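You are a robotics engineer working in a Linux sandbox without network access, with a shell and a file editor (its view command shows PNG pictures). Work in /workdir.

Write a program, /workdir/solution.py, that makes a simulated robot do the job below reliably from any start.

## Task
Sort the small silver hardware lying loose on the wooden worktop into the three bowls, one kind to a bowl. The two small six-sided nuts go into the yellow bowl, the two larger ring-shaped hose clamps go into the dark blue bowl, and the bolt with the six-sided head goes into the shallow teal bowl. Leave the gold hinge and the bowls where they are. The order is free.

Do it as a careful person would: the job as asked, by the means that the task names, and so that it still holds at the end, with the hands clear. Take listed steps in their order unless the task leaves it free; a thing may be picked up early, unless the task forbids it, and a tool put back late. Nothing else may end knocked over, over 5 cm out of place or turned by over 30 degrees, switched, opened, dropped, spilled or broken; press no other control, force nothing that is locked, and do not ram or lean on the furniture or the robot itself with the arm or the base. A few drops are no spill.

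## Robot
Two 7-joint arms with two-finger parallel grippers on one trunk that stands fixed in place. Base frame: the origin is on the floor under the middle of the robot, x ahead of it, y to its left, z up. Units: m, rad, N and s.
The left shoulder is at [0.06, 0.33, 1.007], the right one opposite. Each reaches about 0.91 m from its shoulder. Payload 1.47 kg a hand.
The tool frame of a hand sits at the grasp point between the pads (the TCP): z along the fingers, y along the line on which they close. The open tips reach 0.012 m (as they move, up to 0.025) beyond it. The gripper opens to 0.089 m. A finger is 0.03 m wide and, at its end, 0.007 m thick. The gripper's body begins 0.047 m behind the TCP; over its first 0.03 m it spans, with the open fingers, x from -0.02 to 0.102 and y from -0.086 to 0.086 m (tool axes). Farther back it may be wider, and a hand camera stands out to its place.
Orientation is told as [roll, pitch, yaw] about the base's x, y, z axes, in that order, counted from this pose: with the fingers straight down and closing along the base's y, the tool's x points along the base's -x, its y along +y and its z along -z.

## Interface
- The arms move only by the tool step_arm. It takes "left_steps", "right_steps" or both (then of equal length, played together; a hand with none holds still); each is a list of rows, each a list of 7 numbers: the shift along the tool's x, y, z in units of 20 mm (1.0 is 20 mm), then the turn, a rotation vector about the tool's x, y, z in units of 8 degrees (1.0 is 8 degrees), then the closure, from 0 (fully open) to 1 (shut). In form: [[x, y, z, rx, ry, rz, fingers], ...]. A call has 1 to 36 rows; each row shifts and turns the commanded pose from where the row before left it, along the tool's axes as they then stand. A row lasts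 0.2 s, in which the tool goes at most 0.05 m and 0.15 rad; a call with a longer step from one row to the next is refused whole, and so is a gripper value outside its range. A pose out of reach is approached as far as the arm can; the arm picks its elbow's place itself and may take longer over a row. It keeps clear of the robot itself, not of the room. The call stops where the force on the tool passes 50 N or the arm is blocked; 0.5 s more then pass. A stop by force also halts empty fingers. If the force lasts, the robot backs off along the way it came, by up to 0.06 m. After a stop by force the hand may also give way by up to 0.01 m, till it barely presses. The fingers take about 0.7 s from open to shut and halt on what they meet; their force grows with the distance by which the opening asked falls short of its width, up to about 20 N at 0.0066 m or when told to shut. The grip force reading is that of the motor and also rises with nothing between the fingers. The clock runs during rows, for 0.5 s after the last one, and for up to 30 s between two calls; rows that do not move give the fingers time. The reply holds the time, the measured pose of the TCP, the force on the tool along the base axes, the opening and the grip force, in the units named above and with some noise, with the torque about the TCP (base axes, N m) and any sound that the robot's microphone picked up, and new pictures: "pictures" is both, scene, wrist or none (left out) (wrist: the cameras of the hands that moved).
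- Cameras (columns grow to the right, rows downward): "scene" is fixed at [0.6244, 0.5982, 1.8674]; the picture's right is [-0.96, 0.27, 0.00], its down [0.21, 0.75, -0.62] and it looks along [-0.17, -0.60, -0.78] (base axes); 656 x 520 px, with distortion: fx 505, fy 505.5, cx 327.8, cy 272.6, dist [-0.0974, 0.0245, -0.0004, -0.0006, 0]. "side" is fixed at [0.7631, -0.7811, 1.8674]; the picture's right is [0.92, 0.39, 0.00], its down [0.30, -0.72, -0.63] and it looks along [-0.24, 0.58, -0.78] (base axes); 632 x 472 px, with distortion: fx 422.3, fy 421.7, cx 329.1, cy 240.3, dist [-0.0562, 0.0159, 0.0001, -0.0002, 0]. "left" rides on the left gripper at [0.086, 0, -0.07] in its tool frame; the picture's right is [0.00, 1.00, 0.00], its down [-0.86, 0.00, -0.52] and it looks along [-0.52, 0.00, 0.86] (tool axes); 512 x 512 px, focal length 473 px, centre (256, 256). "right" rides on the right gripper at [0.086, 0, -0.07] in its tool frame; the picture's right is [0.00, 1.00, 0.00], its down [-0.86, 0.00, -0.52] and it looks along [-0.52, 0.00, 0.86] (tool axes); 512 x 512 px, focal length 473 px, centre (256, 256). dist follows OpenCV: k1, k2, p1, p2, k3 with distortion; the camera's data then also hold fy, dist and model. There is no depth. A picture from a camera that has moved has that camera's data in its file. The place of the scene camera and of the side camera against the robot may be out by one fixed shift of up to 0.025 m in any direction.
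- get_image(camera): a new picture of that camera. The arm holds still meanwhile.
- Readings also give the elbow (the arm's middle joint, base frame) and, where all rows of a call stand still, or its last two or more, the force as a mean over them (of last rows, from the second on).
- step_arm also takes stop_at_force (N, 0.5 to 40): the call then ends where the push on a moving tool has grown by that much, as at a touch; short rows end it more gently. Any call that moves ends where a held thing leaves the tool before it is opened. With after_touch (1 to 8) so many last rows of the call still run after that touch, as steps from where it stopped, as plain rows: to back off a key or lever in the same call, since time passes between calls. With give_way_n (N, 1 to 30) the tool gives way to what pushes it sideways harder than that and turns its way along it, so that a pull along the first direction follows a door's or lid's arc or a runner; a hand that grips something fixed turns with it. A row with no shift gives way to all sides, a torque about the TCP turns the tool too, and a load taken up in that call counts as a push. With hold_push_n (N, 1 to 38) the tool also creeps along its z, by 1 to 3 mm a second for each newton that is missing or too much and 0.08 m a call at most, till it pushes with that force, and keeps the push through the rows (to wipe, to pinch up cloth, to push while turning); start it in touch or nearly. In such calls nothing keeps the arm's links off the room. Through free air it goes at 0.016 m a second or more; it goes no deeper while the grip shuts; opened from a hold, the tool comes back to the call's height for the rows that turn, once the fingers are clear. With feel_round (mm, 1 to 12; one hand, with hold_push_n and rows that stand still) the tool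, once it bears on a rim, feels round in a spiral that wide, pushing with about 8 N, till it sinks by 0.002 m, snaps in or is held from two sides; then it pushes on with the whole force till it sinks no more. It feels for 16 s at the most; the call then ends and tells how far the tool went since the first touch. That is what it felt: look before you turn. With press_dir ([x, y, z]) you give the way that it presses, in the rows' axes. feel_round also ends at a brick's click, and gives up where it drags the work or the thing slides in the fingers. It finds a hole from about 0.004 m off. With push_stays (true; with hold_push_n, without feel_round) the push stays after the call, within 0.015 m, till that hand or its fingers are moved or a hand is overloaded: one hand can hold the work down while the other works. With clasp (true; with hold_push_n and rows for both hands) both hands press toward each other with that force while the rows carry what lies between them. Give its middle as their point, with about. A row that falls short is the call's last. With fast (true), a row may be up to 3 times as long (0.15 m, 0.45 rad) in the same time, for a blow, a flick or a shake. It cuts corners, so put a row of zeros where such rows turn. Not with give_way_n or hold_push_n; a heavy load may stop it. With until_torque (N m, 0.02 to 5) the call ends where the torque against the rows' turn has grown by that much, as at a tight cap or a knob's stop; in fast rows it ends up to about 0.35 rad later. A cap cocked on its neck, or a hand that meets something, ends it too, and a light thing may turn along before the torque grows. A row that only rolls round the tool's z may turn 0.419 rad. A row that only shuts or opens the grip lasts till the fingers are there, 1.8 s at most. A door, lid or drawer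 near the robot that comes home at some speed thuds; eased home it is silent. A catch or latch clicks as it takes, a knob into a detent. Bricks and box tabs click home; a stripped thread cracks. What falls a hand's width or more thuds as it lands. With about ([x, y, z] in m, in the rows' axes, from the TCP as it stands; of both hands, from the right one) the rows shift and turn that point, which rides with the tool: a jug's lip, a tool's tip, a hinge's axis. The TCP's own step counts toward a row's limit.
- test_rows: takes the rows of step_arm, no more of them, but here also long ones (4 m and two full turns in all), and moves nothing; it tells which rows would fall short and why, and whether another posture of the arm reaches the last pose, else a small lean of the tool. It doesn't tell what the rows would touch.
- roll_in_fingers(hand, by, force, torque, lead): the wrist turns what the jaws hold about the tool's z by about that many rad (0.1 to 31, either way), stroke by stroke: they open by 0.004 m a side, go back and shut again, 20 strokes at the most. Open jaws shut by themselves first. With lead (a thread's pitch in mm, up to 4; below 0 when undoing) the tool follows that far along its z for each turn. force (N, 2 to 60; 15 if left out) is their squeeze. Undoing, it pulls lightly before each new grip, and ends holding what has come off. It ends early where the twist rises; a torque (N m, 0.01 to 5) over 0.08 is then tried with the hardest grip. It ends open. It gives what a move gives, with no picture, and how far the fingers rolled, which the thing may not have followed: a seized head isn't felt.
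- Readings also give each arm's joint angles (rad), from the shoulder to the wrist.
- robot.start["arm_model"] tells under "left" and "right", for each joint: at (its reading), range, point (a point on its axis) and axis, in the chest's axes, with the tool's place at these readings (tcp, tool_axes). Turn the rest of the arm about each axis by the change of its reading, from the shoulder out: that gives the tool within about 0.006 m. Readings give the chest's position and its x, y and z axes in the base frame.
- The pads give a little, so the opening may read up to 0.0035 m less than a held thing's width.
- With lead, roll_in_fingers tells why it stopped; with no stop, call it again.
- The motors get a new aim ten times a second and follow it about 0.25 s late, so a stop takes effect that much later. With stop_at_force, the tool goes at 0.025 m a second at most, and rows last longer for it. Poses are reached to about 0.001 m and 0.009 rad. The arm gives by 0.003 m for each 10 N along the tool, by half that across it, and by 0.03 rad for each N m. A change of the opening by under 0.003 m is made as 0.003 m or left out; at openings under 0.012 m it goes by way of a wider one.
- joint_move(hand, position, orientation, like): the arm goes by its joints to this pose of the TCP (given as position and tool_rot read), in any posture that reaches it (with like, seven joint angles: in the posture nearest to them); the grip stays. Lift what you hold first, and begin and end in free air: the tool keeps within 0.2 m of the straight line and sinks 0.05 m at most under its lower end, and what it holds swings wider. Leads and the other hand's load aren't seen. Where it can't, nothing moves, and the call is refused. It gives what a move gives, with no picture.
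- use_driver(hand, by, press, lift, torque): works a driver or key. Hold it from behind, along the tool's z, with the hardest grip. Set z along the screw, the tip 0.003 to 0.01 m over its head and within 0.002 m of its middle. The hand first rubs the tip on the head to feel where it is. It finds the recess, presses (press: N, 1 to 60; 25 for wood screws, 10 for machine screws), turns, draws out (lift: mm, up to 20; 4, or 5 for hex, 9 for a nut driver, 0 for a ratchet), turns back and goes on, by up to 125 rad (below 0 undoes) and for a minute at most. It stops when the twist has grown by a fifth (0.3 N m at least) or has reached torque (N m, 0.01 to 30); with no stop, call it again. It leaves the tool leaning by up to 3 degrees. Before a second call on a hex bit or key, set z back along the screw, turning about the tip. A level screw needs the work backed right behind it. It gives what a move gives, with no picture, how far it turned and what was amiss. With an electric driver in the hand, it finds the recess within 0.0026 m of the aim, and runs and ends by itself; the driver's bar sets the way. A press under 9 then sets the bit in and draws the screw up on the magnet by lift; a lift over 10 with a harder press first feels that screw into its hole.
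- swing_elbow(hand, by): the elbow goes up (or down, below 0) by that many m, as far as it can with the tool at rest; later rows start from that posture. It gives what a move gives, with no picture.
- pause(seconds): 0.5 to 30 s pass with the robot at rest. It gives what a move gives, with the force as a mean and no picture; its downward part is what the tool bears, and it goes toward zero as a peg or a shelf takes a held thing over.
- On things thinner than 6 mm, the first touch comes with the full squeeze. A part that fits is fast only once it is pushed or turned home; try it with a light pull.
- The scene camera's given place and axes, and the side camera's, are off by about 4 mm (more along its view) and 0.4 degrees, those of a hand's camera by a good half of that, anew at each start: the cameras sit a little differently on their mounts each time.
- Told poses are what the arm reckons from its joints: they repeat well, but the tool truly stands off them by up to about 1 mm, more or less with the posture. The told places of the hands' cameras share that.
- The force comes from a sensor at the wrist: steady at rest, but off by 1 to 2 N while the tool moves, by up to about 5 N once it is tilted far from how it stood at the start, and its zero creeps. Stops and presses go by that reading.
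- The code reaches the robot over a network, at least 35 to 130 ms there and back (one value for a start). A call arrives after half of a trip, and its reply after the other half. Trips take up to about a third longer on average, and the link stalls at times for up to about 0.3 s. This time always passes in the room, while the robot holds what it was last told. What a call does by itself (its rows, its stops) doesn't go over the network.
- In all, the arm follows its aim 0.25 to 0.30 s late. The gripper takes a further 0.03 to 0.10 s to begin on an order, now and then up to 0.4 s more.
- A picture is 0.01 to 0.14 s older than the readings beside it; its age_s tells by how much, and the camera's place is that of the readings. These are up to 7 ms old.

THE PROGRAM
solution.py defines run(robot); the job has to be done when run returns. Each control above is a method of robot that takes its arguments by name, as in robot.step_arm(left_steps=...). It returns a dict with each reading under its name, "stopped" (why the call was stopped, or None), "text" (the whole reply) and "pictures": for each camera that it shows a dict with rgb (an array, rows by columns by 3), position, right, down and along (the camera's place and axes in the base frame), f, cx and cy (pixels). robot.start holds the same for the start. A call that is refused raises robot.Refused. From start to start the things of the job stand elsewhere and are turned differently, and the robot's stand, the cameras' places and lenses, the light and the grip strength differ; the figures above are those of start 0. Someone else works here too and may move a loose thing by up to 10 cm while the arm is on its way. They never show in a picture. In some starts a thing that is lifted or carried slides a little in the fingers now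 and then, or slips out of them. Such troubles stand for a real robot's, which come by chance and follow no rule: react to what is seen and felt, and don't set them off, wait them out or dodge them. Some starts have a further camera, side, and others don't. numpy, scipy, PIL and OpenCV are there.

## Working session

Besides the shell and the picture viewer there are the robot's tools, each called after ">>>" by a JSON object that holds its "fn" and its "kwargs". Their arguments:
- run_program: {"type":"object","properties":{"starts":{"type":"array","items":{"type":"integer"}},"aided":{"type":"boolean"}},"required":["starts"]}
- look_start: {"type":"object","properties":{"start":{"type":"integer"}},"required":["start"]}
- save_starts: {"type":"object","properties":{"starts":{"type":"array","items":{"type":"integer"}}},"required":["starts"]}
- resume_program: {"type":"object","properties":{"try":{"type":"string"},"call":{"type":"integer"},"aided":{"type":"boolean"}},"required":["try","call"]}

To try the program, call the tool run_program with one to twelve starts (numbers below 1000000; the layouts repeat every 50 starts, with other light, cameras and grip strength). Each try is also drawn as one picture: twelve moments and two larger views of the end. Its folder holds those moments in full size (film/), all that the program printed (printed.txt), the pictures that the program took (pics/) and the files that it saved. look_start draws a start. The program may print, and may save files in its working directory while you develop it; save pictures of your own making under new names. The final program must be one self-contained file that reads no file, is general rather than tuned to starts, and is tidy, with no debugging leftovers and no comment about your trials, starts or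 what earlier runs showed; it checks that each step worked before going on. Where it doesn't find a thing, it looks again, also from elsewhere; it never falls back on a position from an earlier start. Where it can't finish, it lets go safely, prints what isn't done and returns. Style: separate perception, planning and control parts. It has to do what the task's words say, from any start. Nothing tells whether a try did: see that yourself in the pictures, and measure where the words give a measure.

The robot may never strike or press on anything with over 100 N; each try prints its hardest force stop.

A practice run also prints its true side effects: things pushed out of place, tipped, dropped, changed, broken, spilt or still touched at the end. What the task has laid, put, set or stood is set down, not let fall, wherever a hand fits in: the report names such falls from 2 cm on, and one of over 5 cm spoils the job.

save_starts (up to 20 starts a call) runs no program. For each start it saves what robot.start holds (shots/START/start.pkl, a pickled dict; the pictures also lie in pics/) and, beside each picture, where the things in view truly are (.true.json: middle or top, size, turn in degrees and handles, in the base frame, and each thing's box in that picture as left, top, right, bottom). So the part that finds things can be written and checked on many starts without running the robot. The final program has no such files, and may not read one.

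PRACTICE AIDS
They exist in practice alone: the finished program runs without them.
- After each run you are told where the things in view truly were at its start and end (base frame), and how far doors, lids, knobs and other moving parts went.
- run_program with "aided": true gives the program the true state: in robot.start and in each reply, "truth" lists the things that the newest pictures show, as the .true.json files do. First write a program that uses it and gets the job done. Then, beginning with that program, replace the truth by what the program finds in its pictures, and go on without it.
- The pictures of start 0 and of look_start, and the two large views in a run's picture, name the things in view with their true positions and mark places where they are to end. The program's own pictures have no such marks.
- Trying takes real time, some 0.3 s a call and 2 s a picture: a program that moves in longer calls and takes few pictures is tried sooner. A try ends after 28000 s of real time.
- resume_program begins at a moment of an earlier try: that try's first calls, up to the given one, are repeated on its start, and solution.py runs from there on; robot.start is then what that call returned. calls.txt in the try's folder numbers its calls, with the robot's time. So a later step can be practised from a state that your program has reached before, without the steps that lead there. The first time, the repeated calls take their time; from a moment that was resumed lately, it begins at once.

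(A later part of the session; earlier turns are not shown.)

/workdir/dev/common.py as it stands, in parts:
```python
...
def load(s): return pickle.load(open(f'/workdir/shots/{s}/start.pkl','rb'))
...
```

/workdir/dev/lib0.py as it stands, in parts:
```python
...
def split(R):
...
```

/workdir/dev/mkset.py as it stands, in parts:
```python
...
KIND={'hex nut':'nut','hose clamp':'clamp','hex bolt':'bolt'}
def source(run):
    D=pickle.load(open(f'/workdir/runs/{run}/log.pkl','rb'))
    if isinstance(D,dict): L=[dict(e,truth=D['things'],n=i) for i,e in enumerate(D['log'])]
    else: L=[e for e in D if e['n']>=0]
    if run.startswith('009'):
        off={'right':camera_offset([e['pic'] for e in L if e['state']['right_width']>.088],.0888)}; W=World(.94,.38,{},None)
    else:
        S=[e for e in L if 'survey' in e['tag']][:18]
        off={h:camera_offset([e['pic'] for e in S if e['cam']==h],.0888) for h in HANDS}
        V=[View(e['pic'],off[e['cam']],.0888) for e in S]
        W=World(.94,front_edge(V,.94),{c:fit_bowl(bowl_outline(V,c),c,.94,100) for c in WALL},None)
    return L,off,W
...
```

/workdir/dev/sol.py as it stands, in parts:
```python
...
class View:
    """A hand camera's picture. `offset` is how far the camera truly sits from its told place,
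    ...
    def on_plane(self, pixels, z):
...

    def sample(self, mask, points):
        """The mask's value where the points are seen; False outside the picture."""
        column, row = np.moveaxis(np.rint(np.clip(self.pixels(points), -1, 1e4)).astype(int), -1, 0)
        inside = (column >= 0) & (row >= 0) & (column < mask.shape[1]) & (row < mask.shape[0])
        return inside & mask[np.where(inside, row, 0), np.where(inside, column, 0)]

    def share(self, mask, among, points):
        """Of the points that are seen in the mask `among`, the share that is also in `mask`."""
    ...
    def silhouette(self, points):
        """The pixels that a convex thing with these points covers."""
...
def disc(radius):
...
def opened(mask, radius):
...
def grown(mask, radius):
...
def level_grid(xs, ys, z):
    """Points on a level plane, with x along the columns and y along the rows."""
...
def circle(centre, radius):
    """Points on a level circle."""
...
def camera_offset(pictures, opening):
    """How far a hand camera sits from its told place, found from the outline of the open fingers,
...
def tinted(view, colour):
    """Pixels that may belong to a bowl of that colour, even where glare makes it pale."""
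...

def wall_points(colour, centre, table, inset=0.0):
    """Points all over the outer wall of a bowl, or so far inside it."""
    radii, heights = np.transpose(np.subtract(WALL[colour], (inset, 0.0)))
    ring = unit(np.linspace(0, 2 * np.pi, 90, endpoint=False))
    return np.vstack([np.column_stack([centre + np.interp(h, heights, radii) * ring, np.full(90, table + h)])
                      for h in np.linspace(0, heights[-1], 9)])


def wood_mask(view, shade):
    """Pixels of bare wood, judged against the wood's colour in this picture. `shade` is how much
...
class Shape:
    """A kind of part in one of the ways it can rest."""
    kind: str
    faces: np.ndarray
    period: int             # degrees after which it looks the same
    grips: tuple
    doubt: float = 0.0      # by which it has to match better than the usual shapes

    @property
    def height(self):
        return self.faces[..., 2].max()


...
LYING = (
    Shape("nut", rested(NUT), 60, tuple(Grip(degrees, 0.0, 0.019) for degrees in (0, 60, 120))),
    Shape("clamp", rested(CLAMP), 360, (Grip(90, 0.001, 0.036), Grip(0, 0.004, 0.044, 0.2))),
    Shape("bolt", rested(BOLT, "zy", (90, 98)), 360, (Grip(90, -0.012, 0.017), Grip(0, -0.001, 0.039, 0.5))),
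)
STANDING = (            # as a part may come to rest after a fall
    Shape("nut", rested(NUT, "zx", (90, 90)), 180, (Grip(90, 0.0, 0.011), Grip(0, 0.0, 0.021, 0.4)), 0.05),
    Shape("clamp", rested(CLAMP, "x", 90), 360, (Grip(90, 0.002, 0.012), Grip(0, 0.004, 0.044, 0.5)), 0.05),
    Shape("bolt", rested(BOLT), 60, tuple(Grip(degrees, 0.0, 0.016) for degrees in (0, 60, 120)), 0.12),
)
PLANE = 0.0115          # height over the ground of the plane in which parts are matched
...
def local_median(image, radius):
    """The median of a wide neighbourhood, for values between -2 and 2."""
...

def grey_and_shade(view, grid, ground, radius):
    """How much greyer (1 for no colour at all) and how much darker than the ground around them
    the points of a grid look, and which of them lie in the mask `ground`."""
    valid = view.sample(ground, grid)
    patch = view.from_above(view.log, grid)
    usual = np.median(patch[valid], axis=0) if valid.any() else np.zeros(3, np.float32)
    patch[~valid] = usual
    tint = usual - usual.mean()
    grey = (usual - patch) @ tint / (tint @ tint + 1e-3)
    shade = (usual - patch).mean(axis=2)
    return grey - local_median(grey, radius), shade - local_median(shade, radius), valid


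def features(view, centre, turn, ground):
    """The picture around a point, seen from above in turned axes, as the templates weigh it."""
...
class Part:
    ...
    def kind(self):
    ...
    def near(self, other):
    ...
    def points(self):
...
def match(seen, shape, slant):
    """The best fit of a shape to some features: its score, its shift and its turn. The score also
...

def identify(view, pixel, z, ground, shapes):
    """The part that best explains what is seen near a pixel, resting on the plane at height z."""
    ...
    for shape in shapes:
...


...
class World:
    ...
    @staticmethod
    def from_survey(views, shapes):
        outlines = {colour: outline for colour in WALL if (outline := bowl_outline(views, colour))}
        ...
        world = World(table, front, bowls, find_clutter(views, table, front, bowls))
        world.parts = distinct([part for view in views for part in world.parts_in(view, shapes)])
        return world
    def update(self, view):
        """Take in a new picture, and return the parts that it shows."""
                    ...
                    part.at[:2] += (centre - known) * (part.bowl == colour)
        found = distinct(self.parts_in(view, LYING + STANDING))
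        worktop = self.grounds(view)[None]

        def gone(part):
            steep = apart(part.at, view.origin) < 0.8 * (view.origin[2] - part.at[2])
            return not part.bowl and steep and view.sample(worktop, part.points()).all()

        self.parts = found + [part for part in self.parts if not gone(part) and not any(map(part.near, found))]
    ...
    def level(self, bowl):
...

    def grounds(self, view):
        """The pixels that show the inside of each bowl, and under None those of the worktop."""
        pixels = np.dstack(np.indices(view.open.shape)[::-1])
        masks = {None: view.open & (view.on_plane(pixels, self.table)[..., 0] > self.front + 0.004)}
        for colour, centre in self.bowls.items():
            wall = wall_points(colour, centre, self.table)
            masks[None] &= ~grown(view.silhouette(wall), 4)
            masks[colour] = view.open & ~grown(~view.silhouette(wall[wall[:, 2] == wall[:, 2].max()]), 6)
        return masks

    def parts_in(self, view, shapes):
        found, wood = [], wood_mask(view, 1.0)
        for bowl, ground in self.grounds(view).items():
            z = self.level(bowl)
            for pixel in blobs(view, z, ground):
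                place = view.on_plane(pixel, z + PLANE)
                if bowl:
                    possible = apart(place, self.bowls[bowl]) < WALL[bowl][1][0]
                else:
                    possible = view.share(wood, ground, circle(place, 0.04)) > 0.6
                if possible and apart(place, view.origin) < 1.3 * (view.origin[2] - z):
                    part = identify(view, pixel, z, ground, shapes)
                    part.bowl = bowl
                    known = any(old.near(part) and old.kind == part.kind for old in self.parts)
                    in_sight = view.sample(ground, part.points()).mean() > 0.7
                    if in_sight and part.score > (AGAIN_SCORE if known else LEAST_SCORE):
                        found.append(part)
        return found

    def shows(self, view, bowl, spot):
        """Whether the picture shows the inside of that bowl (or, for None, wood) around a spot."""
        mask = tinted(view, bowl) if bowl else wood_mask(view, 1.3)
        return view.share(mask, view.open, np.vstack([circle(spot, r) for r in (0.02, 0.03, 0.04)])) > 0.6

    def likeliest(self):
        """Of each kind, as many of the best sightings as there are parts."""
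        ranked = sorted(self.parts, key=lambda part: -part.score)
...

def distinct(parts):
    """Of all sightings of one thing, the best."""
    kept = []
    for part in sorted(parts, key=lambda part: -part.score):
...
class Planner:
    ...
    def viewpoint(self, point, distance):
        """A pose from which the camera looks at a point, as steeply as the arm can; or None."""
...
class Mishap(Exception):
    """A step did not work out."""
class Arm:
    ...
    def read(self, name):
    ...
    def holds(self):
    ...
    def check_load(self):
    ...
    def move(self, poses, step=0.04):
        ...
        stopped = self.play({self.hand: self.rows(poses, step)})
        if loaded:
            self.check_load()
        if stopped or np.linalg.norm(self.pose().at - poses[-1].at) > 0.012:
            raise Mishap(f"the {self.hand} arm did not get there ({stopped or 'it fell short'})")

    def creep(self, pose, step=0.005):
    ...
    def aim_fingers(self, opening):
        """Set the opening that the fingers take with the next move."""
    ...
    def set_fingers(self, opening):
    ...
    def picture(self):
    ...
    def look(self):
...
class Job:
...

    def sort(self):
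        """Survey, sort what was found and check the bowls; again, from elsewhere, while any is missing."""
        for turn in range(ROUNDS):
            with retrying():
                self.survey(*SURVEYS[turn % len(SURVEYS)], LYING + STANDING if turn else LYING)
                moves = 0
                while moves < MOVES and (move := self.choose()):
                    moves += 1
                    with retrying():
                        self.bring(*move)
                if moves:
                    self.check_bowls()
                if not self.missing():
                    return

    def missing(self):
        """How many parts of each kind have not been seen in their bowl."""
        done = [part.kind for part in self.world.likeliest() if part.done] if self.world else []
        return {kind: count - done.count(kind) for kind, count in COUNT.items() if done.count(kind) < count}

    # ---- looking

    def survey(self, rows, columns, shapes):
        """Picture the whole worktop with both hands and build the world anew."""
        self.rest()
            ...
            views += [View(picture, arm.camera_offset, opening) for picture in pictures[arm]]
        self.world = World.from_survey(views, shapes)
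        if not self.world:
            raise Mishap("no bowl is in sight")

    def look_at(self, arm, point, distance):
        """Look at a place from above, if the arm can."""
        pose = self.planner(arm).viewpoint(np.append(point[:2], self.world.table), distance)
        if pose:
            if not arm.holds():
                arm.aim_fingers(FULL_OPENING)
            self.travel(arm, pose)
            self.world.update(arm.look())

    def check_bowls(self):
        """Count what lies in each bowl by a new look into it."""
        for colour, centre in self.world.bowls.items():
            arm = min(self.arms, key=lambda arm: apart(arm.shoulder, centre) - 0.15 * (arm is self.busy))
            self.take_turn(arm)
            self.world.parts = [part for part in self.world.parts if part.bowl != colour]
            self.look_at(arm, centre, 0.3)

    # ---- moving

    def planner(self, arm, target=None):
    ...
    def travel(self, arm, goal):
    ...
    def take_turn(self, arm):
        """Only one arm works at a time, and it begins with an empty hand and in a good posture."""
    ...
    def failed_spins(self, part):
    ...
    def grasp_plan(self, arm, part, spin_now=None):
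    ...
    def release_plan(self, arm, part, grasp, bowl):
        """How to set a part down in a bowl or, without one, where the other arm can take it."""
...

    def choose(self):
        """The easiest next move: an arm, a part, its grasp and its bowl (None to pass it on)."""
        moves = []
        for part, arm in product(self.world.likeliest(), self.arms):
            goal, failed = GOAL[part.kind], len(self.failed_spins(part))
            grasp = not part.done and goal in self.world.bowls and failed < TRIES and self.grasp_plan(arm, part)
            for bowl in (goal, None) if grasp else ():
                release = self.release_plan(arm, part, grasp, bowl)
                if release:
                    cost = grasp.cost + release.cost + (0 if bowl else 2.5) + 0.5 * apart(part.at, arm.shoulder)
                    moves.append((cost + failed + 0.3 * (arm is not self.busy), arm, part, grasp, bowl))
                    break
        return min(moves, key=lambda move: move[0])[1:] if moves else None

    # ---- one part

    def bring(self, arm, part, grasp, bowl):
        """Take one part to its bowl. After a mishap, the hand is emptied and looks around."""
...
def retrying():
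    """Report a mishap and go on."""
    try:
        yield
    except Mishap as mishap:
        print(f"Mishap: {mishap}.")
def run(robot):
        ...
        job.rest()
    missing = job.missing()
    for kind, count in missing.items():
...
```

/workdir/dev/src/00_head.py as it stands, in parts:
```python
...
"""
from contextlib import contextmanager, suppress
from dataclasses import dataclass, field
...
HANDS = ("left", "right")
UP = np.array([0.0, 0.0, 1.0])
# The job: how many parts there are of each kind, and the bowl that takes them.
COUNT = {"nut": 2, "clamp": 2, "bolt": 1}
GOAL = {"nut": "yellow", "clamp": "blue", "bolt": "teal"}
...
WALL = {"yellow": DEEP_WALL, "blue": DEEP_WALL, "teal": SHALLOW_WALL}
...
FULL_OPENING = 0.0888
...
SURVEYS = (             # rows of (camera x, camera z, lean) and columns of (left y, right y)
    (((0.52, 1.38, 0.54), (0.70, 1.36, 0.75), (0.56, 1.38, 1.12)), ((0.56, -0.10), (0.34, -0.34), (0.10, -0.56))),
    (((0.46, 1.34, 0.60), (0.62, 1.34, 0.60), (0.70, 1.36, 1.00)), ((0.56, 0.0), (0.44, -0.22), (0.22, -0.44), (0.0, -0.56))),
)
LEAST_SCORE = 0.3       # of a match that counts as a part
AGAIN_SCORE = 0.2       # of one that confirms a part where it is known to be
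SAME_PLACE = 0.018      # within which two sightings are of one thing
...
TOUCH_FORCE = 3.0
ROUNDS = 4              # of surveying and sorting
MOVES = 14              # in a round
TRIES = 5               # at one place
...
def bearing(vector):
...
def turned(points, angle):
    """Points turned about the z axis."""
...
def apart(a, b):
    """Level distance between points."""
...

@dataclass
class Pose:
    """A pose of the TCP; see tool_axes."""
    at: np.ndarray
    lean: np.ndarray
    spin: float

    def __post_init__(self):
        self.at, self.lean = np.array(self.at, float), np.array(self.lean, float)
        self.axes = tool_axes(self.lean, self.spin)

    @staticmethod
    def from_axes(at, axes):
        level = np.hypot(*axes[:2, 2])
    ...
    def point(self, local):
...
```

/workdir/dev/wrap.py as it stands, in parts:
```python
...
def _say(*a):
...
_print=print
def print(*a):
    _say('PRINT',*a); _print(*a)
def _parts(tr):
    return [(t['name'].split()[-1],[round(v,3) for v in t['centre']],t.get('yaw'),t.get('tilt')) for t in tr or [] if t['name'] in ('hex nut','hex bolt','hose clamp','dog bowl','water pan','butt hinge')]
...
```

```bash
cd /workdir/dev; python - <<'E'
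import re
p='src/20_parts.py'; s=open(p).read()
s=s.replace('''def grey_and_shade(view, grid, ground, radius):
    """How much greyer (1 for no colour at all) and how much darker than the ground around them
    the points of a grid look, and which of them lie in the mask `ground`."""
    valid = view.sample(ground, grid)
''','''@dataclass
class Ground:
    """A surface on which parts may lie, with the pixels that show it."""
    bowl: str           # None for the worktop
    z: float
    mask: np.ndarray


def grey_and_shade(view, grid, ground, radius):
    """How much greyer (1 for no colour at all) and how much darker than the ground around them
    the points of a grid look, and which of them are seen on that ground."""
    valid = view.sample(ground.mask, grid)
''')
s=s.replace('''    return grey - local_median(grey, radius), shade - local_median(shade, radius), valid
''','''    grey, shade = grey - local_median(grey, radius), shade - local_median(shade, radius)
    if ground.bowl == "blue":                   # so dark a ground loses its colour in any shadow
        return 0.6 * np.minimum(grey, 0.1 - shade), 0.5 * shade, valid
    return grey, shade, valid
''')
s=s.replace('''    doubt: float = 0.0      # by which it has to match better than the usual shapes''','''    doubt: float = 0.0      # by which its matches count for less''')
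a=s.index('def identify(')
s=s[:a]+'''def identify(view, centre, ground, shapes):
    """The part that best explains what is seen around a point of the matching plane."""
    turn, slant = bearing(centre - view.origin), view.slant(centre)
    seen, parts = features(view, centre, turn, ground), []
    for shape in shapes:
        score, shift, yaw = match(seen, shape, slant)
        parts.append(Part(shape, centre + turned(shift, turn), yaw + turn, score - shape.doubt, ground.bowl))
    return max(parts, key=lambda part: part.score)


def hints(view, ground):
    """Points of the matching plane near which a part may lie: on wood, small and partly grey
    spots; in a bowl, which is smooth, a lattice over anything that has a sharp grey edge."""
    rows, columns = np.nonzero(ground.mask[::8, ::8])
    if len(rows) < 30:
        return []
    extent = view.on_plane(8 * np.column_stack([columns, rows]), ground.z)[:, :2]
    extent = np.clip(extent, view.origin[:2] - 0.5, view.origin[:2] + 0.5)
    grid = level_grid(*(np.arange(c.min() - 0.02, c.max() + 0.02, 0.0015) for c in extent.T), ground.z + PLANE)
    grey, shade, valid = grey_and_shade(view, grid, ground, 22)
    if ground.bowl:
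        sharp = (np.hypot(*np.gradient(np.clip(grey, 0.0, 0.6))) > SHARP) & ~grown(~valid, 2)
        return grid[::16, ::16][grown(~opened(~sharp, 13), 7)[::16, ::16]]
    stands_out = cv2.morphologyEx(np.clip(2 * grey, 0, 1) + np.clip(1.5 * shade, 0, 1), cv2.MORPH_OPEN, disc(1))
    soft = cv2.GaussianBlur(stands_out, (0, 0), 7)
    peaks = valid & (soft > 0.17) & (soft == cv2.dilate(soft, disc(10)))
    return grid[peaks & grown(stands_out > 0.6, 12) & grown(opened(grey > 0.15, 1), 20)]
SHARP=0.1
'''
open(p,'w').write(s)

p='src/10_view.py'; s=open(p).read()
s=s.replace('''    def sample(self, mask, points):''','''    def slant(self, point):
        """How far the line of sight to a point runs sideways for each unit down."""
        return apart(point, self.origin) / (self.origin[2] - point[2])

    def sample(self, mask, points):''')
s=s.replace("\n\n\n\ndef wall_points","\n\n\ndef wall_points")
open(p,'w').write(s)

p='src/30_world.py'; s=open(p).read()
s=s.replace("def from_survey(views, shapes):","def from_survey(views, shapes, least_score):")
s=s.replace("world.parts_in(view, shapes)])","world.parts_in(view, shapes, least_score)])")
s=s.replace('''        found = distinct(self.parts_in(view, LYING + STANDING))
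        worktop = self.grounds(view)[None]

        def gone(part):
            steep = apart(part.at, view.origin) < 0.8 * (view.origin[2] - part.at[2])
            return not part.bowl and steep and view.sample(worktop, part.points()).all()
''','''        found = distinct(self.parts_in(view, LYING + STANDING, LEAST_SCORE))
        worktop = self.grounds(view)[0].mask

        def gone(part):
            return not part.bowl and view.slant(part.at) < 0.8 and view.sample(worktop, part.points()).all()
''')
a=s.index('    def grounds('); b=s.index('    def likeliest')
s=s[:a]+'''    def grounds(self, view):
        """The worktop and the inside of each bowl, as a picture shows them."""
        pixels = np.dstack(np.indices(view.open.shape)[::-1])
        worktop, insides = view.open & (view.on_plane(pixels, self.table)[..., 0] > self.front + 0.004), []
        for colour, centre in self.bowls.items():
            wall = wall_points(colour, centre, self.table)
            worktop &= ~grown(view.silhouette(wall), 4)
            mouth = view.silhouette(wall[wall[:, 2] == wall[:, 2].max()])
            insides.append(Ground(colour, self.level(colour), view.open & ~grown(~mouth, 6)))
        return [Ground(None, self.table, worktop)] + insides

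    def parts_in(self, view, shapes, least_score):
        """The parts in a picture. A fair match is enough for one that was well seen there before."""
        found, wood = [], wood_mask(view, 1.0)
        for ground in self.grounds(view):
            expected = [old.at + PLANE * UP for old in self.parts if old.bowl == ground.bowl]
            for place in [*hints(view, ground), *(place for place in expected if view.sample(ground.mask, place))]:
                if ground.bowl:
                    possible = apart(place, self.bowls[ground.bowl]) < WALL[ground.bowl][1][0]
                else:
                    possible = view.share(wood, ground.mask, circle(place, 0.04)) > 0.6
                if possible and view.slant(place) < 1.35:
                    part = identify(view, place, ground, shapes)
                    if part.score > FAIR_SCORE and view.sample(ground.mask, part.points()).mean() > 0.7:
                        found.append(part)
        found = distinct(found)
        for part in found:
            part.score = max(old.score for old in self.parts + [part] if old.near(part) and old.kind == part.kind)
        return [part for part in found if part.score > least_score]

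    def shows(self, view, bowl, spot):
        """Whether the picture shows the inside of that bowl (or, for None, wood) around a spot."""
        mask = tinted(view, bowl) if bowl else wood_mask(view, 1.3)
        return view.share(mask, view.open, np.vstack([circle(spot, r) for r in np.linspace(0.02, 0.06, 5)])) > 0.6

'''+s[b:]
s=s.replace("found = distinct(self.parts_in(view, LYING + STANDING, LEAST_SCORE))","found = self.parts_in(view, LYING + STANDING, GOOD_SCORE)")
open(p,'w').write(s)

p='src/00_head.py'; s=open(p).read()
s=s.replace('''LEAST_SCORE = 0.3       # of a match that counts as a part
AGAIN_SCORE = 0.2       # of one that confirms a part where it is known to be''','''GOOD_SCORE = 0.3        # of a match that counts as a part
FAIR_SCORE = 0.18       # of one that confirms a known part, or is worth a closer look''')
open(p,'w').write(s)
E
./build.sh; cat > t10.py <<'E'
# bowl hints: recall and count
from mkset import *
import sol,time
def one(run):
    L,off,W=source(run); out=[]
    for e in L[18::2]:
        TP=[t for t in e['truth'] if t['name'] in KIND]
        for t in e['truth']:
            if t['name'] in('dog bowl','water pan'):
                c='teal' if t['name']=='water pan' else min(('yellow','blue'),key=lambda c:apart(W.bowls[c],t['centre']))
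                if apart(W.bowls[c],t['centre'])>.012: W.bowls[c]=np.array(t['centre'][:2])
        held=e['tag'].endswith(('put','set_down','put/look_at')) and e['state'][e['cam']+'_width']<.05
        if e['tag'].endswith('set_down') or 'put/look_at' in e['tag']: continue
        v=View(e['pic'],off[e['cam']],e['state'][e['cam']+'_width'],held)
        for g in W.grounds(v)[1:]:
            T=[np.array(t['centre']) for t in TP if apart(t['centre'],W.bowls[g.bowl])<.085 and t['centre'][2]<.965 and v.sample(g.mask,circle(np.array(t['centre']),.02)).all() and v.slant(np.array(t['centre']))<1.3]
            row=[]
            for th in (.06,.08,.1,.13):
                sol.SHARP=th; H=[h for h in hints(v,g) if apart(h,W.bowls[g.bowl])<WALL[g.bowl][1][0] and v.slant(h)<1.35]
                row.append((len(H),sum(not any(apart(h,t)<.021 for h in H) for t in T)))
            out.append((g.bowl,len(T),row))
    return out
if __name__=='__main__':
    O=sum(mp.Pool(2).map(one,[os.path.basename(p) for p in sorted(glob.glob('/workdir/runs/010_*')+glob.glob('/workdir/runs/007_*'))],1),[])
    for c in WALL:
        Q=[o for o in O if o[0]==c]; print(c,len(Q),sum(o[1] for o in Q),np.sum([o[2] for o in Q],axis=0).tolist())
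E
time python t10.py
```

```text
yellow 288 74 [[1083, 0], [708, 0], [461, 0], [316, 0]]
blue 288 46 [[765, 0], [436, 0], [344, 0], [326, 0]]
teal 288 24 [[700, 0], [351, 0], [202, 0], [123, 0]]
real	0m23.059s
user	0m39.888s
sys	0m1.770s
```

```bash
cd /workdir/dev; python - <<'E'
p='src/20_parts.py'; s=open(p).read()
s=s.replace("> SHARP)","> 0.1)").replace("SHARP=0.1\n","")
open(p,'w').write(s)

p='src/30_world.py'; s=open(p).read()
a=s.index('    def likeliest'); b=s.index('\n\ndef distinct')
s=s[:a]+'''    def missing(self):
        """How many parts of each kind have not been seen in their bowl."""
        return COUNT - Counter(part.kind for part in self.parts if part.done and part.score > GOOD_SCORE)

    def surplus(self, part):
        """Whether better sightings than this one already account for all that is missing of its kind."""
        better = [p for p in self.parts if p.kind == part.kind and not p.done and p.score > part.score]
        return len(better) >= self.missing()[part.kind]
'''+s[b:]
open(p,'w').write(s)

p='src/00_head.py'; s=open(p).read()
s=s.replace('from contextlib','from collections import Counter\nfrom contextlib')
s=s.replace('COUNT = {"nut": 2, "clamp": 2, "bolt": 1}','COUNT = Counter(nut=2, clamp=2, bolt=1)')
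s=s.replace("ROUNDS = 4              # of surveying and sorting\nMOVES = 14              # in a round","MOVES = 16              # after each survey")
open(p,'w').write(s)

p='src/50_control.py'; s=open(p).read()
s=s.replace('''        if loaded:
            self.check_load()
        if stopped or''','''        if loaded:
            if stopped:
                self.set_fingers(0.0)           # fingers that have lost their load need time to shut
            self.check_load()
        if stopped or''')
open(p,'w').write(s)

p='src/60_task.py'; s=open(p).read()
a=s.index('    def sort(self)'); b=s.index('    # ---- looking')
s=s[:a]+'''    def sort(self):
        """Survey and sort; while anything is missing, again from elsewhere and with an opener mind."""
        shapes = LYING
        for least_score, (rows, columns) in product((GOOD_SCORE, FAIR_SCORE), SURVEYS):
            with retrying():
                self.survey(rows, columns, shapes, least_score)
                if self.work_off():
                    return
            shapes = LYING + STANDING

    def work_off(self):
        """Bring all known parts to their bowls. Tells whether a check of the bowls finds all there."""
        for _ in range(MOVES):
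            if not (move := self.choose()):
                self.check_bowls()
                if not (move := self.choose()):
                    return not self.world.missing()
            with retrying():
                self.bring(*move)
        return False

'''+s[b:]
s=s.replace("def survey(self, rows, columns, shapes):","def survey(self, rows, columns, shapes, least_score):")
s=s.replace('''        self.world = World.from_survey(views, shapes)
        if not self.world:
            raise Mishap("no bowl is in sight")
''','''        world = World.from_survey(views, shapes, least_score)
        if not world:
            raise Mishap("no bowl is in sight")
        self.world = world
''')
a=s.index('    def look_at('); b=s.index('    # ---- moving')
s=s[:a]+'''    def look_at(self, arm, point, distance):
        """Look at a place from above, if the arm can, and return the parts in view."""
        pose = self.planner(arm).viewpoint(np.append(point[:2], self.world.table), distance)
        if not pose:
            return []
        if not arm.holds():
            arm.aim_fingers(FULL_OPENING)
        self.travel(arm, pose)
        return self.world.update(arm.look())

    def check_bowls(self):
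        """Count what lies in each bowl by a new look into it."""
        for colour, centre in self.world.bowls.items():
            arm = min(self.arms, key=lambda arm: apart(arm.shoulder, centre) - 0.15 * (arm is self.busy))
            self.take_turn(arm)
            seen = self.look_at(arm, centre, 0.3)
            self.world.parts = [part for part in self.world.parts if part.bowl != colour or part in seen]

'''+s[b:]
a=s.index('    def choose('); b=s.index('    # ---- one part')
s=s[:a]+'''    def choose(self):
        """The easiest next move: an arm, a part, its grasp and its bowl (None to pass it on)."""
        moves, missing = [], self.world.missing()
        for part, arm in product(self.world.parts, self.arms):
            goal, failed = GOAL[part.kind], len(self.failed_spins(part))
            wanted = missing[part.kind] and not part.done and goal in self.world.bowls and failed < TRIES
            grasp = wanted and self.grasp_plan(arm, part)
            for bowl in (goal, None) if grasp else ():
                release = self.release_plan(arm, part, grasp, bowl)
                if release:
                    cost = grasp.cost + release.cost + 0.5 * apart(part.at, arm.shoulder) + failed
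                    cost += 2.5 * (not bowl) + 0.3 * (arm is not self.busy) + 10 * self.world.surplus(part)
                    moves.append((cost, arm, part, grasp, bowl))
                    break
        return min(moves, key=lambda move: move[0])[1:] if moves else None

'''+s[b:]
s=s.replace('''    """Report a mishap and go on."""
    try:
        yield
    except Mishap as mishap:''','''    """Report a step that went wrong, or a picture that made no sense, and go on."""
    try:
        yield
    except (Mishap, ValueError, cv2.error) as mishap:''')
s=s.replace("missing = job.missing()","missing = job.world.missing() if job.world else COUNT")
open(p,'w').write(s)
p='wrap.py'; s=open(p).read()
s=s.replace("    _say('PRINT',*a); _print(*a)","    _say('PRINT',*a); _print(*a)\n    if _sys.exc_info()[0] not in (None,Mishap): _print('BUG',_tb.format_exc()[-700:])")
open(p,'w').write(s)
E
./build.sh wrap.py; cat > t11.py <<'E'
from common import *
from sol import *
import sys,time
for run in sys.argv[1:]:
    L=[e for e in pickle.load(open(f'/workdir/runs/{run}/log.pkl','rb')) if e['n']>=0 and 'survey' in e['tag']]
    for S in [L[:18],L[18:42]]:
        if not S: continue
        off={h:camera_offset([e['pic'] for e in S if e['cam']==h],.0888) for h in HANDS}; t=time.time()
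        W=World.from_survey([View(e['pic'],off[e['cam']],.0888) for e in S],LYING+STANDING,FAIR_SCORE)
        print(run,round(time.time()-t),[(p.kind+str((LYING+STANDING).index(p.shape)),p.at[:2].round(2).tolist(),round(float(p.score),2),p.bowl) for p in W.parts],W.missing())
E
python t11.py 010_start6 010_start9
```

```text
010_start6 14 [('nut0', [0.77, 0.23], 0.89, None), ('clamp1', [0.82, -0.28], 0.8, None), ('clamp1', [0.63, 0.34], 0.74, None), ('nut0', [0.77, -0.34], 0.72, None), ('bolt2', [0.7, -0.27], 0.68, None), ('bolt2', [0.99, 0.42], 0.23, None)] Counter({'nut': 2, 'clamp': 2, 'bolt': 1})
010_start6 23 [('clamp1', [0.59, -0.2], 0.82, 'blue'), ('nut0', [0.56, 0.14], 0.8, 'yellow'), ('nut0', [0.61, 0.16], 0.68, 'yellow'), ('bolt2', [0.85, -0.01], 0.61, 'teal'), ('clamp4', [0.53, -0.19], 0.56, 'blue'), ('nut3', [0.6, -0.22], 0.22, 'blue'), ('bolt2', [0.99, 0.42], 0.19, None)] Counter()
010_start9 16 [('nut0', [0.66, 0.31], 0.92, None), ('nut0', [0.42, -0.36], 0.9, None), ('clamp1', [0.5, 0.37], 0.67, None), ('clamp1', [0.83, -0.41], 0.59, None), ('bolt2', [0.53, -0.29], 0.4, None), ('bolt2', [1.0, 0.86], 0.19, None), ('bolt2', [0.41, 0.44], 0.18, None)] Counter({'nut': 2, 'clamp': 2, 'bolt': 1})
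010_start9 27 [('clamp1', [0.44, -0.14], 0.82, 'blue'), ('clamp1', [0.51, -0.16], 0.81, 'blue'), ('nut0', [0.46, 0.05], 0.8, 'yellow'), ('nut0', [0.51, 0.07], 0.79, 'yellow'), ('bolt2', [0.53, -0.3], 0.43, None), ('clamp4', [0.42, 0.44], 0.41, None), ('clamp4', [0.88, 0.44], 0.31, None), ('clamp4', [0.83, 0.44], 0.28, None), ('bolt2', [0.85, -0.3], 0.28, None), ('nut3', [0.46, -0.13], 0.25, 'blue'), ('nut3', [0.49, -0.15], 0.23, 'blue'), ('bolt2', [0.85, -0.19], 0.23, None), ('bolt2', [0.85, 0.18], 0.2, None), ('bolt2', [0.75, 0.2], 0.19, None)] Counter({'bolt': 1})
```

>>> {"fn": "run_program", "kwargs": {"starts": [11,12,13,14,15,16,17,18,19], "aided": true}}

```text
start 11: the program ran to its end; ended at 293 s after 147 calls; force stops 0; side effects: none; picture: runs/011_start11/film.png
truly, at the start (base frame, m): hex nut middle [0.488, 0.208, 0.945], turned 99.0 degrees; dog bowl middle [0.53, 0.06, 0.975], turned 0.0 degrees; hex nut middle [0.71, -0.213, 0.945], turned -58.0 degrees; hose clamp middle [0.549, 0.315, 0.946], turned 82.0 degrees; dog bowl middle [0.487, -0.168, 0.975], turned -86.0 degrees; hose clamp middle [0.766, -0.378, 0.946], turned 4.0 degrees; hex bolt middle [0.75, -0.307, 0.949], turned -85.0 degrees; water pan middle [0.76, -0.05, 0.968], turned -90.0 degrees
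truly, at the end (base frame, m): hex nut middle [0.554, 0.037, 0.949], turned 97.0 degrees; dog bowl middle [0.53, 0.06, 0.975], turned 0.0 degrees; hex nut middle [0.555, 0.085, 0.949], turned 70.0 degrees; hose clamp middle [0.496, -0.202, 0.95], turned -74.0 degrees; dog bowl middle [0.487, -0.168, 0.975], turned -86.0 degrees; hose clamp middle [0.513, -0.141, 0.95], turned 45.0 degrees; hex bolt middle [0.764, -0.045, 0.953], turned 23.0 degrees; water pan middle [0.76, -0.05, 0.968], turned -90.0 degrees
Done: all parts lie in their bowls.

start 12: the program ran to its end; ended at 284 s after 147 calls; force stops 0; side effects: none; picture: runs/011_start12/film.png
truly, at the start (base frame, m): hex nut middle [0.704, 0.433, 0.945], turned -133.0 degrees; dog bowl middle [0.504, 0.417, 0.975], turned 74.0 degrees; hex nut middle [0.579, -0.205, 0.945], turned 107.0 degrees; hose clamp middle [0.7, 0.319, 0.946], turned -58.0 degrees; dog bowl middle [0.465, -0.068, 0.975], turned -90.0 degrees; hose clamp middle [0.684, -0.192, 0.946], turned -59.0 degrees; hex bolt middle [0.809, -0.224, 0.949], turned 80.0 degrees; water pan middle [0.712, 0.028, 0.968], turned -86.0 degrees
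truly, at the end (base frame, m): hex nut middle [0.536, 0.427, 0.949], turned -138.0 degrees; dog bowl middle [0.504, 0.417, 0.975], turned 74.0 degrees; hex nut middle [0.476, 0.41, 0.949], turned 161.0 degrees; hose clamp middle [0.489, -0.095, 0.95], turned -134.0 degrees; dog bowl middle [0.465, -0.068, 0.975], turned -90.0 degrees; hose clamp middle [0.434, -0.061, 0.95], turned -15.0 degrees; hex bolt middle [0.709, 0.031, 0.953], turned 118.0 degrees; water pan middle [0.712, 0.028, 0.968], turned -86.0 degrees; line spool middle [0.71, -0.39, 0.951], turned -90.0 degrees
Done: all parts lie in their bowls.

start 13: the program ran to its end; ended at 312 s after 154 calls; force stops 0; side effects: none; picture: runs/011_start13/film.png
truly, at the start (base frame, m): hex nut middle [0.481, 0.564, 0.945], turned -94.0 degrees; dog bowl middle [0.53, 0.156, 0.975], turned 0.0 degrees; hex nut middle [0.76, -0.256, 0.945], turned 90.0 degrees; hose clamp middle [0.711, 0.346, 0.946], turned -38.0 degrees; dog bowl middle [0.464, -0.121, 0.975], turned -3.0 degrees; hose clamp middle [0.761, -0.17, 0.946], turned -60.0 degrees; hex bolt middle [0.865, -0.28, 0.949], turned -135.0 degrees; water pan middle [0.76, 0.046, 0.968], turned -90.0 degrees
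truly, at the end (base frame, m): hex nut middle [0.565, 0.147, 0.949], turned -170.0 degrees; dog bowl middle [0.53, 0.156, 0.975], turned 0.0 degrees; hex nut middle [0.508, 0.132, 0.949], turned 136.0 degrees; hose clamp middle [0.487, -0.143, 0.95], turned -48.0 degrees; dog bowl middle [0.464, -0.121, 0.975], turned -3.0 degrees; hose clamp middle [0.428, -0.11, 0.95], turned -85.0 degrees; hex bolt middle [0.756, 0.044, 0.953], turned -152.0 degrees; water pan middle [0.76, 0.046, 0.968], turned -90.0 degrees; line spool middle [0.71, -0.49, 0.951], turned -90.0 degrees
Done: all parts lie in their bowls.

start 14: the program ran to its end; ended at 328 s after 168 calls; force stops 0; side effects: none; picture: runs/011_start14/film.png
truly, at the start (base frame, m): hex nut middle [0.666, 0.56, 0.945], turned 115.0 degrees; dog bowl middle [0.508, 0.202, 0.975], turned -5.0 degrees; hex nut middle [0.664, -0.351, 0.945], turned -141.0 degrees; hose clamp middle [0.504, 0.505, 0.946], turned -7.0 degrees; dog bowl middle [0.467, -0.089, 0.975], turned 1.0 degrees; hose clamp middle [0.471, -0.33, 0.946], turned 10.0 degrees; hex bolt middle [0.717, -0.385, 0.949], turned -136.0 degrees; water pan middle [0.76, 0.066, 0.968], turned -90.0 degrees
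truly, at the end (base frame, m): hex nut middle [0.541, 0.194, 0.949], turned 134.0 degrees; dog bowl middle [0.508, 0.202, 0.975], turned -5.0 degrees; hex nut middle [0.488, 0.179, 0.949], turned -100.0 degrees; hose clamp middle [0.49, -0.113, 0.95], turned -46.0 degrees; dog bowl middle [0.467, -0.089, 0.975], turned 1.0 degrees; hose clamp middle [0.438, -0.082, 0.95], turned -18.0 degrees; hex bolt middle [0.761, 0.06, 0.951], turned -68.0 degrees; water pan middle [0.76, 0.066, 0.968], turned -90.0 degrees; line spool middle [0.71, -0.49, 0.951], turned -90.0 degrees
Mishap: the part slipped out of the right hand.
Done: all parts lie in their bowls.

start 15: the program ran to its end; ended at 315 s after 161 calls; force stops 0; side effects: none; picture: runs/011_start15/film.png
truly, at the start (base frame, m): hex nut middle [0.547, 0.459, 0.945], turned 123.0 degrees; dog bowl middle [0.53, 0.246, 0.975], turned 0.0 degrees; hex nut middle [0.545, -0.322, 0.945], turned -2.0 degrees; hose clamp middle [0.751, 0.556, 0.946], turned -128.0 degrees; dog bowl middle [0.487, -0.159, 0.975], turned -151.0 degrees; hose clamp middle [0.698, -0.106, 0.946], turned -5.0 degrees; hex bolt middle [0.922, -0.23, 0.949], turned -72.0 degrees; water pan middle [0.76, 0.136, 0.968], turned -90.0 degrees
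truly, at the end (base frame, m): hex nut middle [0.563, 0.238, 0.949], turned 79.0 degrees; dog bowl middle [0.53, 0.246, 0.975], turned 0.0 degrees; hex nut middle [0.515, 0.23, 0.949], turned 81.0 degrees; hose clamp middle [0.464, -0.132, 0.95], turned 131.0 degrees; dog bowl middle [0.487, -0.159, 0.975], turned -151.0 degrees; hose clamp middle [0.513, -0.183, 0.95], turned -49.0 degrees; hex bolt middle [0.764, 0.135, 0.953], turned -55.0 degrees; water pan middle [0.76, 0.136, 0.968], turned -90.0 degrees; line spool middle [0.71, -0.49, 0.951], turned -90.0 degrees
Mishap: the part slipped out of the left hand.
Done: all parts lie in their bowls.

start 16: the program ran to its end; ended at 315 s after 159 calls; force stops 0; side effects: none; picture: runs/011_start16/film.png
truly, at the start (base frame, m): hex nut middle [0.752, 0.484, 0.945], turned 5.0 degrees; dog bowl middle [0.63, 0.106, 0.975], turned 0.0 degrees; hex nut middle [0.535, -0.444, 0.945], turned 137.0 degrees; hose clamp middle [0.57, 0.248, 0.946], turned -99.0 degrees; dog bowl middle [0.592, -0.207, 0.975], turned 66.0 degrees; hose clamp middle [0.768, -0.398, 0.946], turned 170.0 degrees; hex bolt middle [0.907, -0.198, 0.949], turned 80.0 degrees; water pan middle [0.86, -0.004, 0.968], turned -90.0 degrees
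truly, at the end (base frame, m): hex nut middle [0.662, 0.097, 0.949], turned -51.0 degrees; dog bowl middle [0.63, 0.106, 0.975], turned 0.0 degrees; hex nut middle [0.614, 0.089, 0.949], turned -173.0 degrees; hose clamp middle [0.62, -0.234, 0.95], turned 135.0 degrees; dog bowl middle [0.592, -0.207, 0.975], turned 66.0 degrees; hose clamp middle [0.559, -0.199, 0.95], turned 172.0 degrees; hex bolt middle [0.851, -0.004, 0.953], turned 40.0 degrees; water pan middle [0.86, -0.004, 0.968], turned -90.0 degrees
Mishap: the fingers missed the bolt.
Done: all parts lie in their bowls.

start 17: the program ran to its end; ended at 328 s after 149 calls; force stops 0; side effects: none; picture: runs/011_start17/film.png
truly, at the start (base frame, m): hex nut middle [0.717, 0.273, 0.945], turned -58.0 degrees; dog bowl middle [0.576, 0.18, 0.975], turned 0.0 degrees; hex nut middle [0.555, -0.404, 0.945], turned -90.0 degrees; hose clamp middle [0.557, 0.349, 0.946], turned -158.0 degrees; dog bowl middle [0.576, -0.04, 0.975], turned -90.0 degrees; hose clamp middle [0.926, -0.287, 0.946], turned 4.0 degrees; hex bolt middle [0.802, -0.119, 0.949], turned 18.0 degrees; water pan middle [0.806, 0.07, 0.968], turned -90.0 degrees
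truly, at the end (base frame, m): hex nut middle [0.547, 0.188, 0.949], turned -106.0 degrees; dog bowl middle [0.576, 0.18, 0.975], turned 0.0 degrees; hex nut middle [0.598, 0.2, 0.949], turned -45.0 degrees; hose clamp middle [0.561, -0.026, 0.95], turned -125.0 degrees; dog bowl middle [0.576, -0.04, 0.975], turned -90.0 degrees; hose clamp middle [0.608, -0.049, 0.95], turned -24.0 degrees; hex bolt middle [0.823, 0.076, 0.953], turned 28.0 degrees; water pan middle [0.806, 0.07, 0.968], turned -90.0 degrees
Done: all parts lie in their bowls.

start 18: the program ran to its end; ended at 331 s after 171 calls; force stops 0; side effects: none; picture: runs/011_start18/film.png
truly, at the start (base frame, m): hex nut middle [0.499, 0.22, 0.945], turned 49.0 degrees; dog bowl middle [0.481, 0.08, 0.975], turned 0.0 degrees; hex nut middle [0.501, -0.449, 0.945], turned -174.0 degrees; hose clamp middle [0.486, 0.333, 0.946], turned 96.0 degrees; dog bowl middle [0.481, -0.14, 0.975], turned -90.0 degrees; hose clamp middle [0.587, -0.373, 0.946], turned -168.0 degrees; hex bolt middle [0.637, -0.486, 0.949], turned 104.0 degrees; water pan middle [0.711, -0.03, 0.968], turned -90.0 degrees
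truly, at the end (base frame, m): hex nut middle [0.505, 0.104, 0.949], turned 15.0 degrees; dog bowl middle [0.481, 0.08, 0.975], turned 0.0 degrees; hex nut middle [0.457, 0.057, 0.949], turned -106.0 degrees; hose clamp middle [0.507, -0.114, 0.95], turned 48.0 degrees; dog bowl middle [0.481, -0.14, 0.975], turned -90.0 degrees; hose clamp middle [0.457, -0.164, 0.95], turned -134.0 degrees; hex bolt middle [0.703, -0.027, 0.953], turned 116.0 degrees; water pan middle [0.711, -0.03, 0.968], turned -90.0 degrees
Mishap: the part slipped out of the right hand.
Mishap: the part slipped out of the right hand.
Done: all parts lie in their bowls.

start 19: the program ran to its end; ended at 314 s after 154 calls; force stops 0; side effects: none; picture: runs/011_start19/film.png
truly, at the start (base frame, m): hex nut middle [0.459, 0.436, 0.945], turned -129.0 degrees; dog bowl middle [0.53, 0.238, 0.975], turned 0.0 degrees; hex nut middle [0.506, -0.224, 0.945], turned 37.0 degrees; hose clamp middle [0.742, 0.315, 0.946], turned 179.0 degrees; dog bowl middle [0.514, -0.006, 0.975], turned 6.0 degrees; hose clamp middle [0.695, -0.363, 0.946], turned 84.0 degrees; hex bolt middle [0.589, -0.148, 0.949], turned -165.0 degrees; water pan middle [0.76, 0.128, 0.968], turned -90.0 degrees
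truly, at the end (base frame, m): hex nut middle [0.566, 0.228, 0.949], turned -162.0 degrees; dog bowl middle [0.53, 0.238, 0.975], turned 0.0 degrees; hex nut middle [0.502, 0.246, 0.949], turned 79.0 degrees; hose clamp middle [0.51, -0.103, 0.95], turned 136.0 degrees; dog bowl middle [0.486, -0.081, 0.975], turned 4.0 degrees; hose clamp middle [0.457, -0.072, 0.95], turned -18.0 degrees; hex bolt middle [0.763, 0.129, 0.953], turned -147.0 degrees; water pan middle [0.76, 0.128, 0.968], turned -90.0 degrees; line spool middle [0.71, -0.59, 0.951], turned -90.0 degrees
Mishap: the fingers did not come down beside the bolt.
Done: all parts lie in their bowls.
```

```bash
cd /workdir/dev; cat > mis.py <<'E'
import sys,re,subprocess
# mis.py run [before after]: log around mishaps
L=open(f'/workdir/runs/{sys.argv[1]}/log.txt').read().split('\n'); n=0; b,a=map(int,sys.argv[2:4]) if len(sys.argv)>2 else (14,0)
for l in L:
    m=re.match(r'(\d+) ',l)
    if m: n=int(m[1])
    if l.startswith('PRINT Mishap') and ('slipped' not in l or len(sys.argv)>4):
        subprocess.run(['python','lg.py',sys.argv[1],str(n-b),str(n+a),'full']); print('-----')
E
python mis.py 011_start16 | cut -c1-200; python mis.py 011_start19 | cut -c1-200
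```

```text
116 227.0 work_off/put/set_fingers r 2 p [0.5648,-0.1996,1.0578] w 0.0605 q [0.2,0.2,0.1,1.6,-0.0,1.4,0.4] 
117 work_off/put PIC [('clamp', [0.559, -0.199, 0.95], 172.0, 0)]
   SEEN 1.0 [(clamp1,[0.564,-0.1996],172,0.87,blue),(clamp1,[0.6233,-0.2371],139,0.73,blue)] {yellow: [0.63,0.106],blue: [0.594,-0.208],teal: [0.86,-0.004]}
   CHOOSE 1.2 (right,[(bolt2,[0.9071,-0.1975],82,0.64,None)],teal)
118 233.3 work_off/line_up/travel r 15 p [0.8649,-0.2021,1.0427] w 0.0573 q [0.2,0.8,-0.0,1.1,-0.1,0.5,0.4] 
119 work_off/line_up/sight
   SEEN 0.4 [(bolt2,[0.9078,-0.1971],80,0.64,None)]
120 235.8 work_off/line_up r 1 p [0.8671,-0.1994,1.0427] w 0.0573 q [0.2,0.8,-0.1,1.0,-0.2,0.6,0.5] 
121 238.7 work_off/line_up/creep r 10 p [0.8871,-0.1991,0.9995] w 0.0573 q [0.2,0.9,-0.1,0.9,-0.1,0.5,0.5] 
122 work_off/line_up/sight
   SEEN 0.6 [(bolt2,[0.9073,-0.1973],81,0.64,None)]
   GRASP 2.1 {at: [0.901,-0.1994,0.9711],lean: [0.76,0.01],spin: -0.18,op: 0.057,cost: 2.12}
123 241.3 work_off/pick/touch_down/creep r 6 p [0.9008,-0.2,0.9745] w 0.0573 q [0.2,1.0,-0.0,0.8,-0.1,0.5,0.4] 
124 243.5 work_off/pick/touch_down/creep r 13 p [0.9012,-0.1989,0.9698] w 0.0573 q [0.2,1.0,-0.0,0.8,-0.1,0.5,0.5] stopped in row 8 (right hand): TOUCH
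   TOUCH 0.0005
125 244.3 work_off/pick r 1 p [0.9007,-0.2,0.9718] w 0.0573 q [0.2,1.0,-0.1,0.8,-0.1,0.5,0.5] 
126 245.8 work_off/pick/set_fingers r 2 p [0.9007,-0.2,0.9725] w 0.0081 q [0.2,1.0,-0.1,0.8,-0.1,0.5,0.5] 
127 247.3 work_off/pick/set_fingers r 2 p [0.9007,-0.2,0.9716] w 0.0567 q [0.2,1.0,-0.1,0.8,-0.1,0.5,0.5] 
128 249.0 work_off/pick r 4 p [0.8664,-0.1993,1.0424] w 0.0567 q [0.2,0.8,-0.1,1.0,-0.1,0.6,0.5] 
129 251.3 work_off/look_at/travel r 8 p [0.8027,-0.2103,1.1889] w 0.0887 q [0.1,0.6,0.1,0.8,-0.1,1.1,0.0] 
130 work_off/look_at PIC [('bolt', [0.921, -0.186, 0.949], 69.0, 30)]
   SEEN 0.6 [(bolt2,[0.9206,-0.1847],71,0.4,None)]
PRINT Mishap: the fingers missed the bolt.
   CHOOSE 1.1 (right,[(bolt2,[0.9206,-0.1847],71,0.4,None)],teal)
-----
68 work_off/put/set_down PIC [('nut', [0.502, 0.246, 0.951], 80.0, 9)]
69 120.1 work_off/put/set_down/let_go l 1 p [0.5038,0.2449,0.9748] w 0.0192 q [-0.1,-0.1,0.2,2.1,0.0,1.1,-0.0] 
70 121.3 work_off/put/set_down/let_go/set_fingers l 2 p [0.5038,0.245,0.9749] w 0.0333 q [-0.1,-0.1,0.2,2.1,0.0,1.1,-0.0] 
71 123.1 work_off/put/set_down l 6 p [0.5024,0.2454,1.0577] w 0.0333 q [-0.1,-0.1,0.2,1.9,0.0,1.3,-0.0] 
72 124.6 work_off/put/set_fingers l 2 p [0.502,0.2447,1.0575] w 0.0599 q [-0.1,-0.1,0.2,1.9,0.0,1.3,-0.0] 
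73 work_off/put PIC [('nut', [0.502, 0.246, 0.949], 79.0, 0)]
   SEEN 0.8 [(nut0,[0.5022,0.2456],199,0.76,yellow),(nut0,[0.5662,0.2276],137,0.8,yellow)] {yellow: [0.533,0.237],blue: [0.514,-0.007],teal: [0.761,0.128]}
   CHOOSE 5.0 (left,[(bolt2,[0.586,-0.1495],194,0.6,None)],teal)
74 135.0 work_off/line_up/travel l 18 p [0.5863,-0.1396,1.0492] w 0.0573 q [0.5,0.8,0.5,0.8,-0.3,1.4,-0.5] 
75 work_off/line_up/sight PIC [('bowl', [0.488, -0.083, 0.975], 5.0, 0)]
   SEEN 0.7 [(bolt2,[0.5891,-0.1488],195,0.6,None)] {yellow: [0.533,0.237],blue: [0.489,-0.069],teal: [0.761,0.128]}
76 140.7 work_off/line_up l 3 p [0.5954,-0.1399,1.054] w 0.0492 q [0.4,0.8,0.5,0.8,-0.1,1.3,-0.4] 
77 143.4 work_off/line_up/creep l 11 p [0.5945,-0.1469,1.0041] w 0.0492 q [0.5,1.0,0.5,0.6,-0.2,1.5,-0.4] 
78 work_off/line_up/sight PIC [('bowl', [0.486, -0.081, 0.975], 5.0, 0)]
   SEEN 0.3 [(bolt2,[0.5897,-0.1482],195,0.6,None)]
   GRASP 4.9 {at: [0.5947,-0.1523,0.9707],lean: [-0.03,-0.27],spin: -1.1,op: 0.049,cost: 3.36}
79 145.5 work_off/pick/touch_down/creep l 7 p [0.5957,-0.148,0.991] w 0.0492 q [0.5,0.9,0.5,0.7,-0.2,1.4,-0.3] stopped in row 5 (left hand): TOUCH
   TOUCH 0.0219
80 146.9 work_off/pick l 4 p [0.5956,-0.1396,1.0541] w 0.0492 q [0.4,0.8,0.5,0.8,-0.1,1.3,-0.4] 
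81 149.2 work_off/look_at/travel l 8 p [0.5776,-0.1226,1.1967] w 0.0888 q [0.5,0.5,0.4,0.9,-0.2,1.2,0.1] 
82 work_off/look_at PIC [('bowl', [0.486, -0.081, 0.975], 4.0, 0)]
   SEEN 0.4 [(bolt2,[0.5892,-0.1484],193,0.6,None)] {yellow: [0.533,0.237],blue: [0.487,-0.081],teal: [0.761,0.128]}
PRINT Mishap: the fingers did not come down beside the bolt.
   CHOOSE 6.9 (left,[(clamp1,[0.7478,0.3148],178,0.95,None)],blue)
-----
```

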